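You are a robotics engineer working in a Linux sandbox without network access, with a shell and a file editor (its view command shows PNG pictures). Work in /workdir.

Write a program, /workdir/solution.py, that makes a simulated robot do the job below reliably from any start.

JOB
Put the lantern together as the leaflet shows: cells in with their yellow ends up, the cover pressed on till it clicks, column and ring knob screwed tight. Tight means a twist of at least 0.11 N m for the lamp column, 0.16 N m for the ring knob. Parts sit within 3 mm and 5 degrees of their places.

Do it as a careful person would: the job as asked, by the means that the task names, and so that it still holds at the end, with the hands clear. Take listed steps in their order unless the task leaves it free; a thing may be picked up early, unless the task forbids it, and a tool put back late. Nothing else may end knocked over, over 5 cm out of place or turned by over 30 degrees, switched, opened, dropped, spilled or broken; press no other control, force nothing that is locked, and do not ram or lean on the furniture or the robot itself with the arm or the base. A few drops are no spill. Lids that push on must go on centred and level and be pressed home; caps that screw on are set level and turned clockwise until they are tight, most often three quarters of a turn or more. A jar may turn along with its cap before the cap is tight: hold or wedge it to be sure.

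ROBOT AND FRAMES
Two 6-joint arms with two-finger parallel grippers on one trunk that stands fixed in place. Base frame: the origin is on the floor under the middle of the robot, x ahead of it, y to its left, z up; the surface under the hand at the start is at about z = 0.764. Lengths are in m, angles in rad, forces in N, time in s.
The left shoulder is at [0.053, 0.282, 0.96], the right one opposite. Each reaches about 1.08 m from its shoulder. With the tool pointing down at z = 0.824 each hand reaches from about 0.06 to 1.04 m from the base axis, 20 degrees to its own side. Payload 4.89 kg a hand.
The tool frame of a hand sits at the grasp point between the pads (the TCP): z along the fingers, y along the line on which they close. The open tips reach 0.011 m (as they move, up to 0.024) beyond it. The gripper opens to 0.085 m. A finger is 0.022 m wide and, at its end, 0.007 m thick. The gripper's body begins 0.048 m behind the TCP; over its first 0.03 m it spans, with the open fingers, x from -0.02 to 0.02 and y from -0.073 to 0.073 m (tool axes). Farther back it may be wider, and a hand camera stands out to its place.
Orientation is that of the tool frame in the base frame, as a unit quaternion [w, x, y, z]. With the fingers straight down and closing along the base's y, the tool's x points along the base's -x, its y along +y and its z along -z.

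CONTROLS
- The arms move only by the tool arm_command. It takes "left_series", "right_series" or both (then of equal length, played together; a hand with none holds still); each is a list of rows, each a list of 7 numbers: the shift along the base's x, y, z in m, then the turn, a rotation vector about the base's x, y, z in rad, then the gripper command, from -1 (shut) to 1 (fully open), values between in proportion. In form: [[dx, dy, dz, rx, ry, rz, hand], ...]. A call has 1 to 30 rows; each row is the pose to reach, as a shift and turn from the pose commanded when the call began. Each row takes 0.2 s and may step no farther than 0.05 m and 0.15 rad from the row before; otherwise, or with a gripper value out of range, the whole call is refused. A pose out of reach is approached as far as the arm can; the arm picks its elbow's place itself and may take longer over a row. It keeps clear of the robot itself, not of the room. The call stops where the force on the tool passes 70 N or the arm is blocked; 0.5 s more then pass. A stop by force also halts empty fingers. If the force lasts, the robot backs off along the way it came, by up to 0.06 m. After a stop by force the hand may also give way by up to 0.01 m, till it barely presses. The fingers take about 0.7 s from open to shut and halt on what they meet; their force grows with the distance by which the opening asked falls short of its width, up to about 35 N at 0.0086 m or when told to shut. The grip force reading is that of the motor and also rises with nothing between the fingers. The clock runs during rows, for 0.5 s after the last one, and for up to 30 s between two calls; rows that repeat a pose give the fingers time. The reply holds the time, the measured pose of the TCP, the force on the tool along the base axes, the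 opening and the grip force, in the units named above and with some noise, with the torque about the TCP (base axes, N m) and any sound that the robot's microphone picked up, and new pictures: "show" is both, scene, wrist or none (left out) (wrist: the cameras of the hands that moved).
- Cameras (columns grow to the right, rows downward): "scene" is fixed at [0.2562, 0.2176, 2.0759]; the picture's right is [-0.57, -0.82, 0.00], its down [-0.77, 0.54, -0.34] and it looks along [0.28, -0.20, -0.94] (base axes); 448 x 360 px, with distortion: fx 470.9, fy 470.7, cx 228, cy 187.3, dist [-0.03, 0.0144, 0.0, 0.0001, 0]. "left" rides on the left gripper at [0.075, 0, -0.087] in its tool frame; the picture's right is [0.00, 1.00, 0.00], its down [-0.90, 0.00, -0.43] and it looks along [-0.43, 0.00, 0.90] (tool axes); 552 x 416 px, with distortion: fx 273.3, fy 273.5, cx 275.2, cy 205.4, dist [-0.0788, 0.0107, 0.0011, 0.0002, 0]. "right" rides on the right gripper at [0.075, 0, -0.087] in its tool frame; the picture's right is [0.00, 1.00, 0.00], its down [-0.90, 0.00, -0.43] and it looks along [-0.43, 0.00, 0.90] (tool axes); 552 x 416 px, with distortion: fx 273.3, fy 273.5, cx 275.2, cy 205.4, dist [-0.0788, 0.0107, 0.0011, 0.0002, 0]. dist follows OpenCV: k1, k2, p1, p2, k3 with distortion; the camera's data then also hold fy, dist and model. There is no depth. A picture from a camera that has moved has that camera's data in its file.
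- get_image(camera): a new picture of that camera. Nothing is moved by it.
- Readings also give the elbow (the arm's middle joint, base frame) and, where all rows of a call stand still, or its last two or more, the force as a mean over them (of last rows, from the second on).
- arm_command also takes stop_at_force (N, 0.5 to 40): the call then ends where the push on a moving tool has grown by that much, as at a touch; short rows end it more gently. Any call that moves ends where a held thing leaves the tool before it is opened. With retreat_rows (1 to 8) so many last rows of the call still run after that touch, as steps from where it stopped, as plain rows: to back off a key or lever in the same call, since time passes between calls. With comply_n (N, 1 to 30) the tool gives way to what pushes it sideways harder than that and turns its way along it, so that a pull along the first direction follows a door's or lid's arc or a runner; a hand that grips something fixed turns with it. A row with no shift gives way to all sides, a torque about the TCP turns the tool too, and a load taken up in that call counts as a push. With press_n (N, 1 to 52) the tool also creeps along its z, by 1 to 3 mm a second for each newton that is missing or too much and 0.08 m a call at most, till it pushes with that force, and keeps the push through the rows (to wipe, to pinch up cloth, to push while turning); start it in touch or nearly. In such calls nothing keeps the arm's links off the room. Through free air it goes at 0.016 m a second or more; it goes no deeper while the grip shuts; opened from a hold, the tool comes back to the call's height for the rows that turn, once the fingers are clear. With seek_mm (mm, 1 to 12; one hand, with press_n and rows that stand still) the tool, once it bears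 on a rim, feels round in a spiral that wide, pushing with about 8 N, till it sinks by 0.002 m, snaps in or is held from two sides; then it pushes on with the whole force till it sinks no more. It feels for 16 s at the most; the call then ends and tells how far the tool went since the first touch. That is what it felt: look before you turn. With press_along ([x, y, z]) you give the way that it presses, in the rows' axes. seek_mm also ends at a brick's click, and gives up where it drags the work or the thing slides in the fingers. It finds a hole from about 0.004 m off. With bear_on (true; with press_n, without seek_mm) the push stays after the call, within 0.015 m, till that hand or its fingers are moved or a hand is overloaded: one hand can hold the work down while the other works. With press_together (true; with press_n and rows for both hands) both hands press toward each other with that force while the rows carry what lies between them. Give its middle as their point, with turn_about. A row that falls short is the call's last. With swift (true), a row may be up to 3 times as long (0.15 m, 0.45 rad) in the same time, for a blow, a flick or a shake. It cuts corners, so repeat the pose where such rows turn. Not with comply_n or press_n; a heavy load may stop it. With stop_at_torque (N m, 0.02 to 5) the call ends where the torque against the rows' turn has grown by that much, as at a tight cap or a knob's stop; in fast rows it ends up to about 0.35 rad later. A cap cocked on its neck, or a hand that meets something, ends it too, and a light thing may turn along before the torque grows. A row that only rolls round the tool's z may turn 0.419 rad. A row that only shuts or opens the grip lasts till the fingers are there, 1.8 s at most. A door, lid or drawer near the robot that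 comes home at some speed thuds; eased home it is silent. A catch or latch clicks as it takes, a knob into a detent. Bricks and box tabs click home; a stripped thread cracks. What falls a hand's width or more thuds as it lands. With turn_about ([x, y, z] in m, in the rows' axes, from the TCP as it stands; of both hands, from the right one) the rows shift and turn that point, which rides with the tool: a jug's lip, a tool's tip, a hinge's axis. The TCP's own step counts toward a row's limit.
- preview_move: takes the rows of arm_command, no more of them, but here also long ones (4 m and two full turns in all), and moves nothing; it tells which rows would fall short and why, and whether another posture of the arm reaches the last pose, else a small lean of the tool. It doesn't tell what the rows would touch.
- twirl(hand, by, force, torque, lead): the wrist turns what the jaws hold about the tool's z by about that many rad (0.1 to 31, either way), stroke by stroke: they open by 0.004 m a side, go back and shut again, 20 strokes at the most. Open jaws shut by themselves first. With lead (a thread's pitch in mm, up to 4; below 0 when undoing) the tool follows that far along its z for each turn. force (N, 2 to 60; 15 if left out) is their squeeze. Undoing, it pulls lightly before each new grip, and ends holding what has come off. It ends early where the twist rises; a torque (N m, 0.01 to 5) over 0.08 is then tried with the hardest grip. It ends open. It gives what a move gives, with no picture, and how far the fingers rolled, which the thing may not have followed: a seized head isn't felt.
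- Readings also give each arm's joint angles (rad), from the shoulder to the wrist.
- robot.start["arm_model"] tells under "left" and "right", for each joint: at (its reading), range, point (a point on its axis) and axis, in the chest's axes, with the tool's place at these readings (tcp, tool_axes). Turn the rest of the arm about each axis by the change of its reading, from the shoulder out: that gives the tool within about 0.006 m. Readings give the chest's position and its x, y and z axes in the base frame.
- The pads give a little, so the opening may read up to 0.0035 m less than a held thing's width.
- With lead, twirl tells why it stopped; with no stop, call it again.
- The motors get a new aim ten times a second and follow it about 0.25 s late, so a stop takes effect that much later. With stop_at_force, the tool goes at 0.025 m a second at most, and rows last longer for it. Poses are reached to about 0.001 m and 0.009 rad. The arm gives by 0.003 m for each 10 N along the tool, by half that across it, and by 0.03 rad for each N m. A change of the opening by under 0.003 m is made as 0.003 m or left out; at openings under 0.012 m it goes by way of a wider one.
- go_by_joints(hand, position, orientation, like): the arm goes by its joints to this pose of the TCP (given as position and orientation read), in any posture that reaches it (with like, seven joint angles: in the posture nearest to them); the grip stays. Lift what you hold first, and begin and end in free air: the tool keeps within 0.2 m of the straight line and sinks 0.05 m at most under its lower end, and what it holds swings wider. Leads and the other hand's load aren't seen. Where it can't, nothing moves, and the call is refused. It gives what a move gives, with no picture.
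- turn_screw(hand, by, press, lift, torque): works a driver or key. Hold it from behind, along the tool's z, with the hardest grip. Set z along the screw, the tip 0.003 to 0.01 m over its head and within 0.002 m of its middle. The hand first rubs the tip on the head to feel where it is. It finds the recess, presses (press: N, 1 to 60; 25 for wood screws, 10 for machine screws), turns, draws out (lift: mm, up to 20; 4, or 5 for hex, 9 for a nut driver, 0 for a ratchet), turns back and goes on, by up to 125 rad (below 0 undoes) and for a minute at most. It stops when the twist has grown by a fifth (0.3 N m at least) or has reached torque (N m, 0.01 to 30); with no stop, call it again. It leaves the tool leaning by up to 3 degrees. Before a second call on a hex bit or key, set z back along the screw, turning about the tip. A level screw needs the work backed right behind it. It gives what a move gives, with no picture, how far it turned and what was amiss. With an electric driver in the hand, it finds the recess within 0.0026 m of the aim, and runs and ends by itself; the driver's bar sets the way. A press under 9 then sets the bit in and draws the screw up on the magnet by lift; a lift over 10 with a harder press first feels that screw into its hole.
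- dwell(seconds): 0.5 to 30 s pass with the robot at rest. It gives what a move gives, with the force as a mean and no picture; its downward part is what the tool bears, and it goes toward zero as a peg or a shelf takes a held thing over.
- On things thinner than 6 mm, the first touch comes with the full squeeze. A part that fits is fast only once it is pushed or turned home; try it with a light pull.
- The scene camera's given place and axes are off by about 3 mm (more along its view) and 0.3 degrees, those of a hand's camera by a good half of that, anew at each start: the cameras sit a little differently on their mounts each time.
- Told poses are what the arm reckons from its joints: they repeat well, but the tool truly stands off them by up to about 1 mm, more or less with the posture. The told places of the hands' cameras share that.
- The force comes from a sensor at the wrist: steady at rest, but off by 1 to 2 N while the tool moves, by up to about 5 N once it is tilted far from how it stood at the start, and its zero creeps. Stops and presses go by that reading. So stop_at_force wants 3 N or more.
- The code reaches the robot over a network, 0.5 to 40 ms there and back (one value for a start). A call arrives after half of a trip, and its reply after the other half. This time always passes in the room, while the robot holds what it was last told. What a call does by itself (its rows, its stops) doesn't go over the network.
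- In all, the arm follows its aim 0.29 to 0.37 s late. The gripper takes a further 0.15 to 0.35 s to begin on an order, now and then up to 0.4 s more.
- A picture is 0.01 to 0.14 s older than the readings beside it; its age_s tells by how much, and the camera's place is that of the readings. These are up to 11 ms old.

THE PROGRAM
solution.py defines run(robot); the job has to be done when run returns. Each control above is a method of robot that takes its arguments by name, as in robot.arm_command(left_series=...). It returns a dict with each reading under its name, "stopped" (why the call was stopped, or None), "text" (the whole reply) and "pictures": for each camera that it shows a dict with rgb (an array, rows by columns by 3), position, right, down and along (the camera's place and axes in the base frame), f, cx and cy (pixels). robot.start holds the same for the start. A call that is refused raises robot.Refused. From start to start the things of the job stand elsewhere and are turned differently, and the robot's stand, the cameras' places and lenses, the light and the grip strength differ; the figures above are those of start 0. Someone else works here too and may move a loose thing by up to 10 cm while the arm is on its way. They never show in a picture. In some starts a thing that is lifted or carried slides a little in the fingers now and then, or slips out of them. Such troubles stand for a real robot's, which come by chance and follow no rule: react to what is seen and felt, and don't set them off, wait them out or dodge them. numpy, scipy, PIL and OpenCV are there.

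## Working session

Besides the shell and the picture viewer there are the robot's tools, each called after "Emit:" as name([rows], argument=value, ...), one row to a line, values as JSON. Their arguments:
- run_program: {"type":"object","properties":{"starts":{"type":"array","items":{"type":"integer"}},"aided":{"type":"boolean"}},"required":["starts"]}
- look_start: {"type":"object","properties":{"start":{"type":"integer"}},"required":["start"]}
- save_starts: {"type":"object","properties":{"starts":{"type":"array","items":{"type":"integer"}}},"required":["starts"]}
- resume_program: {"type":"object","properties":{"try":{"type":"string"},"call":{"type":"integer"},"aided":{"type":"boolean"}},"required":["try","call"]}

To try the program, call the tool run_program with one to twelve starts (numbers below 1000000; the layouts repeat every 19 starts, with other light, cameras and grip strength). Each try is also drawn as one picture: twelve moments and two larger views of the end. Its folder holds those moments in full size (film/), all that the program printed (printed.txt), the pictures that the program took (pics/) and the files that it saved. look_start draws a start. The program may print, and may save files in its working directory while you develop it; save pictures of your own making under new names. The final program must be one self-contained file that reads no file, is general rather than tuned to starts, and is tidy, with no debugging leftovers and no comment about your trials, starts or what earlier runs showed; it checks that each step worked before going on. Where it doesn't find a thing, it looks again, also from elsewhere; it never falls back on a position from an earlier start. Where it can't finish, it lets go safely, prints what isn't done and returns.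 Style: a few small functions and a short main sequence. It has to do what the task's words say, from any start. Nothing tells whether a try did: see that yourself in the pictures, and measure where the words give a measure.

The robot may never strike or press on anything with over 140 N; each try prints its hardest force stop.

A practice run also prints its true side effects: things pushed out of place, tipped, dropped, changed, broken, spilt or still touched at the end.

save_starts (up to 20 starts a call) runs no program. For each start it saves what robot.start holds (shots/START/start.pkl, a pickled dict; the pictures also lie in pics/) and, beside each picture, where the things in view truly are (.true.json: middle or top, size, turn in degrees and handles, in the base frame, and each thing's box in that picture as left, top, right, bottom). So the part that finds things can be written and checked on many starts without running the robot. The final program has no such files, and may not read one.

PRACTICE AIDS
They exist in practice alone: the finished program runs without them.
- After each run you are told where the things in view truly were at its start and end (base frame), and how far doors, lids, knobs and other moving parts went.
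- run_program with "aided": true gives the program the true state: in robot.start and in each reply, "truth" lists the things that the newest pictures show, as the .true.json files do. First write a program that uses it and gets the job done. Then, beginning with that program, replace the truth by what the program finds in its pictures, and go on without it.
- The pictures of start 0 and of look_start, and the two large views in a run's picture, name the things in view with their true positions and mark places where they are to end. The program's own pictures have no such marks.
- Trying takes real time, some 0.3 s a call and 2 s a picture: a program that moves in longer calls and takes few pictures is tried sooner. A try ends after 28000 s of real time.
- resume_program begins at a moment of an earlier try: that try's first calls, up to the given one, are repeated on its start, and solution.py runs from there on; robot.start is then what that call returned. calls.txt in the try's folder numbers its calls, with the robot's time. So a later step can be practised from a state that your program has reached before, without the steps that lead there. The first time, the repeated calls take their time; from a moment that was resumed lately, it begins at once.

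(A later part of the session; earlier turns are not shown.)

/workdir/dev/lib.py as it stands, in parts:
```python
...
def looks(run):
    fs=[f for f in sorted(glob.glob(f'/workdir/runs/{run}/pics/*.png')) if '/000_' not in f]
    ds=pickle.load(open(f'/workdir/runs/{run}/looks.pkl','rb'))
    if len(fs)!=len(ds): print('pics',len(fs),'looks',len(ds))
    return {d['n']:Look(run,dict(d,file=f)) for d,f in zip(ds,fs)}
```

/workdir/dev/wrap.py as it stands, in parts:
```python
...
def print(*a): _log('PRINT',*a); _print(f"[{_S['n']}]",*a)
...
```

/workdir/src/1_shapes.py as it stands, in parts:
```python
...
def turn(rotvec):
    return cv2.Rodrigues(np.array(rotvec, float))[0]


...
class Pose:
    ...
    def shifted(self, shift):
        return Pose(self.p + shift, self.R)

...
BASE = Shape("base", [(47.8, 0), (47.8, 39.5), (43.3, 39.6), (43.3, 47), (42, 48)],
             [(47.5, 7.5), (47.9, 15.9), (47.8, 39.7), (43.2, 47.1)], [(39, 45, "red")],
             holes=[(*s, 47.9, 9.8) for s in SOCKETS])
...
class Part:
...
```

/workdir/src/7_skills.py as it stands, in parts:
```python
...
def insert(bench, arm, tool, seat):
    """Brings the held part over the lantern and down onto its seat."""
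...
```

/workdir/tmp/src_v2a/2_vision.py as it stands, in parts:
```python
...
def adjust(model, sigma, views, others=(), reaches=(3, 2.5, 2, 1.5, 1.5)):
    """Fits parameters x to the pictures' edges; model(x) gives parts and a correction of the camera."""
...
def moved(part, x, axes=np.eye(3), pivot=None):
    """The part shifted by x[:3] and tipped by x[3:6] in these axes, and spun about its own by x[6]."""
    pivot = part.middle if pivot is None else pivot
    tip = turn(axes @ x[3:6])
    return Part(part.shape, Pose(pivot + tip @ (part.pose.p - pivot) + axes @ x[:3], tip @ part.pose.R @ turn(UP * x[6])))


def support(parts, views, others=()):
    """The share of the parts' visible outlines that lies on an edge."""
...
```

View /workdir/tmp/a.png

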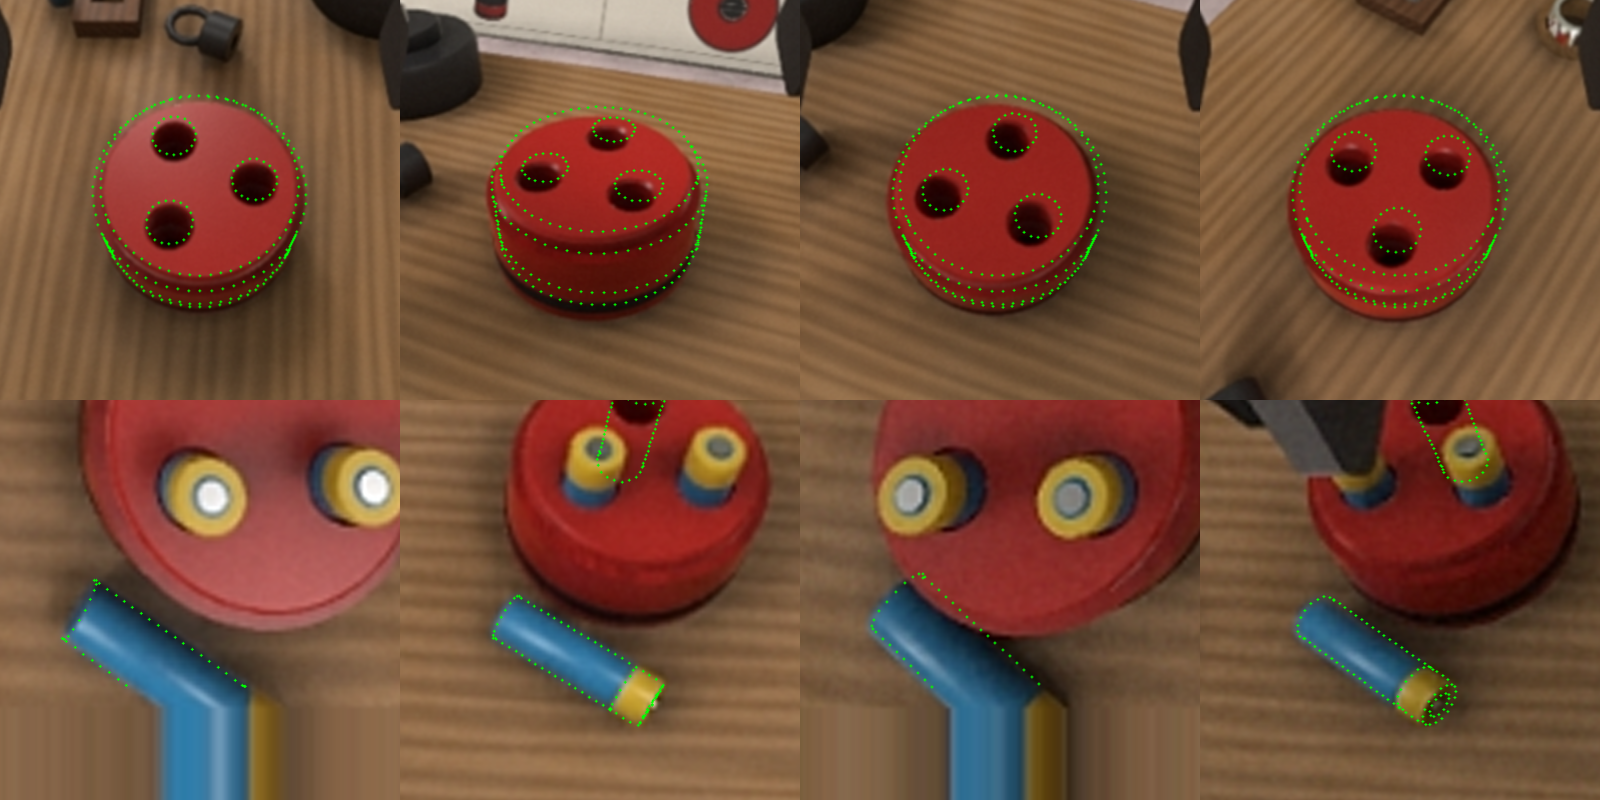

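```bash
cd /workdir; export OMP_NUM_THREADS=1; grep -h calib runs/019*/log.txt runs/023*/log.txt | sed 's/.*calib//' | cut -c1-62 | paste - - ; cat > dev/calib_test.py <<'E'
import sys; sys.path.insert(0,'/workdir/dev')
from survey_test import *
sigma = [0.005, 0.005, 0.0005, 0.1] + [0.002] * 3 + [0.005] * 3
def run_fit(base,views,reaches):
    def model(x): return [moved(base, np.r_[x[:3], 0, 0, 0, x[3]])], Pose(x[4:7], turn(x[7:]))
    x=adjust(model,sigma,views,reaches=reaches); lan,fix=model(x)
    for v in views: v.camera=v.told@fix
    return min(support(lan,[v]) for v in views),lan[0]
def one(run):
    ls=list(looks(run).values()); rng=np.random.default_rng(1); out=[]
    for g in (ls[8:12],ls[12:16]):
        if len({l.side for l in g})>1 or g[0].p[2]>1: continue
        views=[l.view for l in g]; told=[v.told for v in views]; b=g[0].lantern[0]
        for j in range(5):
            d=Pose(rng.normal(0,.0016,3),turn(rng.normal(0,.003,3))) if j else Pose(np.zeros(3),np.eye(3))
            for v,t in zip(views,told): v.told=t@d
            base=Part(BASE,b.pose.shifted(rng.normal(0,.002,3)*[1,1,0]*(j>0)))
            out.append([run_fit(base,views,r)[0] for r in RS])
    return out
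RS=eval(sys.argv[1])
if __name__=='__main__':
    from multiprocessing import Pool
    cv2.setNumThreads(1)
    with Pool(2) as p: R=np.array(sum(p.map(one,[r for r in sorted(os.listdir('/workdir/runs')) if r[:3] in('019','023')]),[]))
    best=R.max(axis=1,keepdims=True); print(len(R),'best min',best.min().round(2),'fails',(R<best-.05).sum(axis=0),'under .3',(R<.3).sum(axis=0))
E
time python dev/calib_test.py "[(5,4,3,2,1.5,1.5),(10,8,6,5,4,3,2,1.5,1.5),(16,12,10,8,6,5,4,3,2,1.5,1.5),(22,16,12,8,6,4,3,2,1.5,1.5)]"
```

```text
 right [0.3, 1.1, -3.8] [-0.5, 4.5, 1.9] err [-0.2, 0.3, -0.4]	 left [-0.5, 1.8, -2.0] [-0.0, 0.2, 1.5] err [0.5, 0.6, -0.4] 
 right [-0.4, 1.8, -0.5] [-0.5, 1.6, 1.2] err [0.2, 0.8, -0.5]	 left [-1.5, 0.5, -2.8] [-0.6, 1.4, 2.0] err [0.5, -1.1, 0.2] 
 right [-0.4, -0.9, -1.0] [0.1, 2.7, 1.2] err [-0.4, -0.5, -0.	 left [0.5, 0.8, -0.1] [1.2, 2.2, 0.3] err [-0.4, -0.2, -0.9] 
 right [0.8, -0.7, 1.5] [3.2, 3.0, 1.5] err [0.1, 0.3, -0.4] t	 left [0.6, 0.8, 0.8] [-0.6, 3.0, 1.3] err [0.1, -1.2, 0.3] ti
 right [-1.0, -0.4, -0.1] [0.3, 1.5, 0.9] err [0.1, -0.0, 0.1]	 left [0.5, 1.1, 0.5] [-0.1, 3.7, 1.4] err [0.7, -0.4, -0.1] t
 right [-2.1, 0.1, -1.7] [0.6, 0.5, 2.5] err [-0.0, 0.7, 0.3] 	 left [-1.0, -0.0, -1.3] [1.8, 1.0, 1.4] err [-0.4, -0.3, 0.6]
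 right [0.1, 0.4, 0.3] [0.7, 3.2, 1.6] err [-0.0, 0.4, -0.0] t	 left [-0.1, 0.4, 0.5] [5.3, 2.5, 1.9] err [0.4, 0.2, 0.5] til
 right [-1.0, 2.8, -1.5] [-5.5, 1.8, 1.9] err [0.4, 0.4, -0.8]	 left [0.2, -0.4, -0.1] [2.9, 2.1, 1.8] err [-0.7, -0.3, -0.6]
 right [0.7, 0.7, 0.7] [4.1, 4.6, 2.1] err [-0.0, 0.2, 0.2] ti	 left [0.6, 0.9, -2.2] [1.4, 1.8, 0.9] err [0.6, -0.6, 0.5] ti
 right [-0.2, 0.5, 1.0] [-0.5, 1.1, 1.0] err [-0.3, 0.2, -0.0]	 left [-0.6, 1.7, 0.6] [-1.2, 0.7, 0.6] err [0.8, 0.4, 0.2] ti
 right [0.1, 1.7, -1.9] [-1.0, 3.4, 2.0] err [-0.1, 0.2, 0.0] 	 left [0.6, 1.0, 1.2] [-0.4, 3.0, 1.2] err [0.6, 0.1, -0.0] ti
 right [-0.1, 1.0, 0.5] [-2.2, 3.7, 2.0] err [0.8, 0.2, 0.1] t	 left [-0.4, 1.6, 3.4] [0.9, 1.1, -0.0] err [0.6, 0.1, -0.2] t
 right [-0.0, 0.2, 0.4] [-0.2, 2.4, 1.2] err [-0.6, -0.4, -0.6	 left [-0.5, 0.0, -2.8] [2.9, 1.0, 1.5] err [0.9, -0.9, -0.0] 
 right [-0.5, 0.0, -1.6] [0.7, 0.5, 1.2] err [-0.4, -0.2, -0.5	 left [-0.3, -1.3, -0.3] [3.2, 0.3, 1.7] err [0.4, -0.1, -0.3]
 right [1.1, -0.6, -3.1] [0.9, 3.7, 1.8] err [-0.6, -0.0, -0.6	 left [-1.1, 1.3, 0.3] [1.6, 1.1, 0.8] err [0.3, 1.0, -0.3] ti
 right [-0.2, -0.5, 1.7] [3.4, 2.6, 1.1] err [0.7, -0.6, 0.2] 	 left [0.5, 1.7, -0.7] [-0.1, 1.9, 0.6] err [-1.0, 0.2, -0.4] 
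155 best min 0.58 fails [28  1  0  0] under .3 [28  1  0  0]
real	0m38.745s
user	1m13.719s
sys	0m0.357s
```

```bash
cd /workdir && ls && wc -l src/*.py && cat mk.sh && cat src/1_shapes.py src/2_vision.py
```

```text
__pycache__
dev
mk.sh
pics
runs
shots
solution.py
src
start0
tmp
  167 src/1_shapes.py
  201 src/2_vision.py
  261 src/3_search.py
  199 src/4_arms.py
  160 src/5_bench.py
  134 src/6_plans.py
  270 src/7_skills.py
 1392 total
#!/bin/sh
cd /workdir; if [ "$1" = final ]; then cat src/[0-9]*.py > solution.py; else cat src/[0-9]*.py dev/wrap.py > solution.py; fi; python -m py_compile solution.py
"""Assembles the camping lantern: cells, cover, column, cone, globe, hood, ring knob."""
import itertools
from contextlib import contextmanager
from dataclasses import dataclass
from functools import cached_property

import cv2
import numpy as np
from scipy.ndimage import maximum_filter
from scipy.spatial import cKDTree
from scipy.spatial.transform import Rotation

# ---------------------------------------------------------------- geometry

UP = np.array([0.0, 0.0, 1.0])
DOWN = np.diag([-1.0, 1.0, -1.0])
TABLE_Z = 0.764
BOARD_Z = TABLE_Z + 0.008
BOARD_HALF = np.array([0.165, 0.3])
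HOLDERS = [((-0.083, 0.196), (0.021, 0.072)), ((0.07, -0.14), (0.025, 0.025))]  # on the board: middle, half size


def unit(v):
    return v / (np.linalg.norm(v, axis=-1, keepdims=True) + 1e-12)


def turn(rotvec):
    return cv2.Rodrigues(np.array(rotvec, float))[0]


def heading(angle):
    return np.array([np.cos(angle), np.sin(angle), 0.0])


def swing(a, b):
    """The smallest rotation that takes direction a to direction b."""
    return turn(unit(np.cross(a, b)) * np.arccos(np.clip(a @ b, -1, 1)))


@dataclass
class Pose:
    p: np.ndarray
    R: np.ndarray

    def __matmul__(self, other):
        return Pose(self.p + self.R @ other.p, self.R @ other.R)

    def inverse(self):
        return Pose(-self.R.T @ self.p, self.R.T)

    def world(self, points):
        return np.asarray(points) @ self.R.T + self.p

    def local(self, points):
        return (np.asarray(points) - self.p) @ self.R

    def shifted(self, shift):
        return Pose(self.p + shift, self.R)

    @property
    def axis(self):
        return self.R[:, 2]


def spun(angle):
    return Pose(np.zeros(3), turn(UP * angle))


def upright(xy, z, yaw=0.0):
    return Pose(np.array([xy[0], xy[1], z]), turn(UP * yaw))


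# ---------------------------------------------------------------- the parts

def circle(count):
    angles = np.linspace(0, 2 * np.pi, count, endpoint=False)
    return np.c_[np.cos(angles), np.sin(angles), np.zeros(count)]


class Shape:
    """A body of revolution, given in mm. Profile and rims are (radius, height), colours (radius, height, name).

    It is gripped where it is `width` wide, with the fingertips down to `lowest` and the tool at one of
    the `leans`. A part that may lie on its side is then gripped at the height `lying_grip`.
    """

    def __init__(self, name, profile, rims, colours, width=0.0, lowest=0.0, leans=(), lying_grip=0.0,
                 bore=0.0, holes=(), ring=None, clear=False):
        self.name, self.leans, self.clear, self.rolls = name, leans, clear, lying_grip > 0
        self.profile, self.rims, self.holes = (np.array(table) / 1000 for table in (profile, rims, holes))
        self.width, self.lowest, self.lying_grip, self.bore = np.array([width, lowest, lying_grip, bore]) / 1000
        self.colours = [((circle(8) * r + UP * h) / 1000, colour) for r, h, colour in colours]
        self.radius, self.length = self.profile.max(axis=0)
        self.drums = [tuple(corner) for corner in self.profile[1:]]
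        edges = [*zip(self.profile, self.profile[1:]), (self.profile[-1], (self.bore, self.length))]
        self.ring = None if ring is None else np.array(ring) / 1000
        if ring:
            self.length = self.ring.sum()
            self.drums.append((self.radius, self.length))
            edges.append(((self.radius, self.ring[0]), (0.005, self.length)))
        levels = np.vstack([np.linspace(a, b, int(np.hypot(*np.subtract(b, a)) / 0.006) + 2) for a, b in edges])
        self.skin = np.vstack([circle(int(r / 0.001) + 3) * r + UP * h for r, h in levels])


SOCKETS = 24 * circle(3)[:, :2]
BASE = Shape("base", [(47.8, 0), (47.8, 39.5), (43.3, 39.6), (43.3, 47), (42, 48)],
             [(47.5, 7.5), (47.9, 15.9), (47.8, 39.7), (43.2, 47.1)], [(39, 45, "red")],
             holes=[(*s, 47.9, 9.8) for s in SOCKETS])
CELL = Shape("cell", [(9.1, 0), (9.1, 64)], [(9.2, 1.7), (9.2, 52.6), (8.6, 64.2), (5, 64.2)],
             [(4, 12, "blue"), (4, 28, "blue"), (4, 57, "yellow")],
             width=18, lowest=46, leans=(0, 0.25, -0.25, 0.45), lying_grip=36)
COVER = Shape("cover", [(47.7, 0), (47.7, 34), (45, 37), (24.8, 37.1), (24.8, 48), (4, 49), (4, 61)],
              [(47.6, 0.2), (47.6, 34), (44.9, 37.4), (24.6, 38.5), (24.6, 48.4), (3.9, 50.2), (4, 60.6)],
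              [(38, 25, "dark")],
              width=49, lowest=39, leans=(0, 0.25, -0.25, 0.45))
COLUMN = Shape("column", [(12, 0), (12, 78.5), (10, 80), (3.9, 80.1), (3.9, 112), (3, 114)],
               [(12, 1), (12, 78.7), (3.9, 80.7), (3, 114.2)], [(6, h, "pale") for h in (35, 50, 70)],
               width=24, lowest=58, leans=(0,), lying_grip=50)
CONE = Shape("cone", [(22.3, 0), (22.3, 8.3), (15.4, 18)],
             [(22.2, 0.2), (15.4, 18.2), (12.2, 18.3), (12.4, 1.4)], [(14, 18, "grey")],
             width=44.5, lowest=2, leans=(0.7, -0.7), bore=12.4)
GLOBE = Shape("globe", [(27.8, 0), (27.8, 95)], [(27.8, 0.2), (27.9, 95.2)],
              [(22, h, "pale") for h in (25, 50, 75)],
              width=56, lowest=67, leans=(0, 0.25, 0.45, 0.65), lying_grip=60, bore=25.5, clear=True)
HOOD = Shape("hood", [(45, 0), (45.8, 2.5), (15.7, 15), (15.7, 25.9)],
             [(46, 2.5), (16, 15), (15.6, 24.5), (4.4, 25.9)], [(36, 5, "red")],
             width=32, lowest=17.5, leans=(0, 0.25, -0.25, 0.45))
KNOB = Shape("knob", [(13.3, 0), (13.3, 19)], [(13, 0.1), (13.3, 18.3), (4.9, 0.1)],
             [(7, 6, "dark"), (7, 14, "dark")],
             width=27.5, lowest=4, leans=(0,), lying_grip=7.7, ring=(28.5, 12.2, 2.9))


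@dataclass(eq=False)
class Part:
    shape: Shape
    pose: Pose
    score: float = 0.0

    @property
    def middle(self):
        return self.pose.p + self.pose.axis * self.shape.length / 2

    @property
    def skin(self):
        return self.pose.world(self.shape.skin)

    @property
    def lying(self):
        return abs(self.pose.axis[2]) < 0.7


def tip_depth(gap):
    """How far the fingertips reach beyond the TCP at this opening."""
    return np.sqrt(0.0571 ** 2 - (gap / 2 - 0.0054) ** 2) - 0.0324


def gripper_boxes(gap):
    """Low and high corners of the gripper's boxes in the tool frame: pads, fingers, links, palm."""
    g, t = gap / 2, tip_depth(gap)
    sides = [((-0.011, g, t - 0.038), (0.011, g + 0.007, t)),
             ((-0.011, g + 0.006, t - 0.045), (0.011, g + 0.015, t - 0.007)),
             ((-0.019, g + 0.002, -0.06), (0.019, g + 0.03, t - 0.038))]
    boxes = [box for lo, hi in sides for box in ((lo, hi), ((lo[0], -hi[1], lo[2]), (hi[0], -lo[1], hi[2])))]
    wide = max(g + 0.031, 0.06)
    return np.array(boxes + [((-0.02, -wide, -0.095), (0.02, wide, -0.048))])


# ---------------------------------------------------------------- pictures

ORIENTATIONS = 8


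class View:
    """A hand camera's picture, with the places of the camera and of the gripper in it."""

    def __init__(self, picture, tool, gap):
        self.tool, self.boxes, self.lens = tool, gripper_boxes(gap), picture
        axes = np.array([picture["right"], picture["down"], picture["along"]], float).T
        self.told = self.camera = Pose(np.array(picture["position"], float), axes)
        self.rgb = np.asarray(picture["rgb"], np.float32)
        opponent = np.array([[2.2, -2.2, 0], [0, -1.3, 1.3], [1 / 3, 1 / 3, 1 / 3]], np.float32)
        self.image = cv2.GaussianBlur(self.rgb @ opponent.T, (0, 0), 0.7)

    @cached_property
    def colours(self):
        return colour_maps(self.rgb)

    @cached_property
    def edges(self):
        return edge_maps(self.image)

    def project(self, points, camera=None):
        q = (camera or self.camera).local(points)
        x, y = np.clip(q[:, :2] / np.maximum(q[:, 2:], 1e-3), -1.6, 1.6).T
        k1, k2, p1, p2, k3 = self.lens["dist"]
        r = x * x + y * y
        gain = 1 + r * (k1 + r * (k2 + r * k3))
        u = x * gain + 2 * p1 * x * y + p2 * (r + 2 * x * x)
        v = y * gain + p1 * (r + 2 * y * y) + 2 * p2 * x * y
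        return np.c_[u * self.lens["f"] + self.lens["cx"], v * self.lens["fy"] + self.lens["cy"]]

    def sees(self, points, parts=()):
        """Which points lie in the picture and behind neither the gripper nor the parts."""
        pixels = self.project(points)
        seen = ((pixels > 5) & (pixels < np.array(self.image.shape[1::-1]) - 6)).all(axis=1)
        eye = self.tool.local(self.camera.p)
        rays = self.tool.local(points) - eye + 1e-9
        low, high = (self.boxes - eye).transpose(1, 2, 0)[..., None] / rays.T[:, None]
        enter, leave = np.minimum(low, high).max(axis=0), np.maximum(low, high).min(axis=0)
        seen &= ~((enter < leave) & (enter < 1)).any(axis=0)
        for part in parts:
            seen[seen] = ~hidden_by(part, points[seen], self.camera.p)
        return seen


def colour_maps(rgb):
    """Masks of the scene's colours. Wood and tablecloth share one tint; grey things fall short of it."""
    log = np.log(cv2.GaussianBlur(rgb, (0, 0), 1.0) + 8)
    red, blue, light = log[..., 0] - log[..., 1], log[..., 2] - log[..., 1], log.mean(axis=2)
    wood = (blue < -0.2) & (blue > -0.6) & (red > 0.12) & (red < 0.45)
    tint = cv2.GaussianBlur(red + 0.53 * blue, (0, 0), 1.1)
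    tint -= np.median(tint[wood] if wood.mean() > 0.03 else tint)
    plain = (red > -0.25) & (blue > -0.5)
    dark = light < np.percentile(light[:len(light) * 6 // 10], 75) - 0.55
    return {"red": red > 0.8, "blue": (red < -0.25) & (blue > 0), "yellow": (blue < -0.42) & (tint < -0.07),
            "dark": plain & dark & (red < 0.17), "grey": plain & (tint < -0.03), "pale": plain & ~dark & (tint < -0.03),
            "wood": wood, "foreign": tint < -0.05}


def edge_maps(image):
    """For each direction, how clearly an edge runs across it at each pixel (0 to 1)."""
    image = cv2.GaussianBlur(image, (0, 0), 0.7)
    level = cv2.GaussianBlur(image[..., 2], (0, 0), 2.5) + 30
    gx, gy = (cv2.Sobel(image, cv2.CV_32F, *d) / 8 for d in ((1, 0), (0, 1)))
    xx, xy, yy = ((a * b).sum(axis=2) / level ** 2 for a, b in ((gx, gx), (gx, gy), (gy, gy)))
    angles = np.arange(ORIENTATIONS) * np.pi / ORIENTATIONS
    across = np.sqrt(np.abs([xx * c * c + 2 * xy * c * s + yy * s * s
                             for c, s in zip(np.cos(angles).tolist(), np.sin(angles).tolist())]))
    excess = np.maximum(across - 1.5 * np.roll(across, ORIENTATIONS // 2, axis=0), 0)
    return (excess ** 2 / (excess ** 2 + 0.02 ** 2)).astype(np.float16)


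def hidden_by(part, points, eye):
    """Which points a part hides from the eye."""
    shape = part.shape
    start, size = part.pose.local(points), np.hypot(shape.radius, shape.length / 2)
    rays, to_middle = unit(part.pose.local(eye) - start), UP * shape.length / 2 - start
    nearest = (to_middle * rays).sum(axis=1)
    hidden = ((to_middle ** 2).sum(axis=1) - nearest ** 2 < size ** 2) & (not shape.clear)
    if hidden.any():
        first, last = (np.maximum(nearest[hidden, None] + end, 0.001) for end in (-size, size))
        steps = first + (last - first) * np.linspace(0, 1, 28) ** 1.5
        q = start[hidden, None] + steps[..., None] * rays[hidden, None]
        r, h = np.hypot(q[..., 0], q[..., 1]), q[..., 2]
        wall = np.interp(h, shape.profile[:, 1], shape.profile[:, 0])
        depth = np.minimum(np.minimum(h, shape.profile[-1, 1] - h), np.minimum(wall - r, r - shape.bore))
        hidden[hidden] = (depth > 5e-4).any(axis=1)
    return hidden


def outline(shape, eye):
    """Points and tangents of the rims and silhouettes seen from the eye, in the part's frame."""
    points, tangents = [], []

    def ring_of(radius):
        out = circle(int(np.clip(radius * 2000, 12, 64)))
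        return out, out[:, [1, 0, 2]] * [-1, 1, 0]

    for x, y, h, r in [(0, 0, h, r) for r, h in shape.rims] + list(shape.holes):
        out, along = ring_of(r)
        points.append(out * r + [x, y, h])
        tangents.append(along)
    for (r0, h0), (r1, h1) in zip(shape.profile, shape.profile[1:]):
        if h1 - h0 < 0.005:
            continue
        cosine = (r0 + (r1 - r0) / (h1 - h0) * (eye[2] - h0)) / (np.hypot(*eye[:2]) + 1e-9)
        for side in (-1, 1) if abs(cosine) < 1 else ():
            out = heading(np.arctan2(eye[1], eye[0]) + side * np.arccos(cosine))
            line = np.linspace(out * r0 + UP * h0, out * r1 + UP * h1, int((h1 - h0) / 0.003) + 2)[1:-1]
            points.append(line)
            tangents.append(np.tile(unit(out * (r1 - r0) + UP * (h1 - h0)), (len(line), 1)))
    if shape.ring is not None:
        h, r, tube = shape.ring
        out, around = circle(28)[:, None, [0, 2, 1]], circle(14)
        normals = out * around[:, :1] + around[:, 1:2] * [0, 1, 0]
        surface = out * r + UP * h + tube * normals
        grazed = np.abs((normals * unit(surface - eye)).sum(axis=2)) < 0.22
        grazed &= ((normals * out).sum(axis=2) > -0.3) | (abs(unit(eye - UP * h)[1]) > 0.3)
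        points.append(surface[grazed])
        tangents.append(unit(np.cross(normals, surface - eye))[grazed])
    return np.vstack(points), np.vstack(tangents)


def contour(view, part, others):
    """The visible outline: its points in the part's frame, their pixels and their normals."""
    points, tangents = outline(part.shape, part.pose.local(view.camera.p))
    world = part.pose.world(points)
    keep = view.sees(world, [part, *others])
    pixels = view.project(world[keep])
    along = unit(view.project(part.pose.world(points + tangents * 1e-4)[keep]) - pixels)
    return points[keep], pixels, along[:, ::-1] * [1, -1]


def nearest_edges(view, shape, pixels, normals, reach):
    """For each pixel the offset along its normal to the likeliest edge, and that edge's strength."""
    offsets = np.arange(-reach - 1, reach + 1.01, 0.5)
    grid = (pixels[:, None] + offsets[:, None] * normals[:, None]).astype(np.float32)
    aside = (normals[:, None, ::-1] * [1, -1]).astype(np.float32)
    lines = sum(cv2.remap(view.image, grid + k * aside, None, cv2.INTER_CUBIC) for k in (-1, 0, 1)) / 3
    slope = np.linalg.norm(lines[:, 2:] - lines[:, :-2], axis=2) / (lines[..., 2].mean(axis=1, keepdims=True) + 30)
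    before, here, after = slope[:, :-2], slope[:, 1:-1], slope[:, 2:]
    merit = (here > before) * (here >= after) * here / (here + 0.1) * np.exp(-(offsets[2:-2] / reach) ** 2)
    best = np.arange(len(pixels)), merit.argmax(axis=1)
    bend = np.minimum(before[best] + after[best] - 2 * here[best], -1e-6)
    offset = offsets[2:-2][best[1]] + np.clip(0.25 * (before[best] - after[best]) / bend, -0.25, 0.25)
    return offset, (merit[best] > 0) * here[best] ** 2 / (here[best] ** 2 + (0.025 if shape.clear else 0.05) ** 2)


def adjust(model, sigma, views, others=(), reaches=(3, 2.5, 2, 1.5, 1.5)):
    """Fits parameters x to the pictures' edges; model(x) gives parts and a correction of the camera."""
    sigma, x = np.array(sigma, float), np.zeros(len(sigma))
    for reach in reaches:
        parts, fix = model(x)
        matches = []
        for view, (k, part) in itertools.product(views, enumerate(parts)):
            if fix is not None:
                view.camera = view.told @ fix
            points, pixels, normals = contour(view, part, [*others, *parts[:k], *parts[k + 1:]])
            if len(points):
                offset, strength = nearest_edges(view, part.shape, pixels, normals, reach)
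                matches.append((view, k, points, pixels + offset[:, None] * normals, normals, strength))
        if not matches:
            break

        def misfit(x):
            parts, fix = model(x)
            return np.concatenate([((view.project(parts[k].pose.world(points), fix and view.told @ fix) - edge)
                                    * normals).sum(axis=1) for view, k, points, edge, normals, _ in matches])

        error, strength = misfit(x), np.concatenate([m[-1] for m in matches])
        jacobian = np.array([(misfit(x + 0.01 * d) - error) / 0.01 for d in np.diag(sigma)]).T
        step = np.zeros(len(x))
        for _ in range(5):
            weight = strength / (1 + ((error + jacobian @ step) / (0.3 * reach)) ** 2) ** 2
            step = -np.linalg.solve(jacobian.T * weight @ jacobian + np.eye(len(x)),
                                    jacobian.T @ (weight * error) + x / sigma)
        x = x + step * sigma
    return x


def moved(part, x, axes=np.eye(3), pivot=None):
    """The part shifted by x[:3] and tipped by x[3:6] in these axes, and spun about its own by x[6]."""
    pivot = part.middle if pivot is None else pivot
    tip = turn(axes @ x[3:6])
    return Part(part.shape, Pose(pivot + tip @ (part.pose.p - pivot) + axes @ x[:3], tip @ part.pose.R @ turn(UP * x[6])))


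def support(parts, views, others=()):
    """The share of the parts' visible outlines that lies on an edge."""
    good, count = 0.0, 0
    for view, part in itertools.product(views, parts):
        points, pixels, normals = contour(view, part, [other for other in (*parts, *others) if other is not part])
        if len(points):
            offset, strength = nearest_edges(view, part.shape, pixels, normals, 1.5)
            good, count = good + (strength * np.exp(-(offset / 0.8) ** 2)).sum(), count + len(points)
    return good / (count + 10)
```

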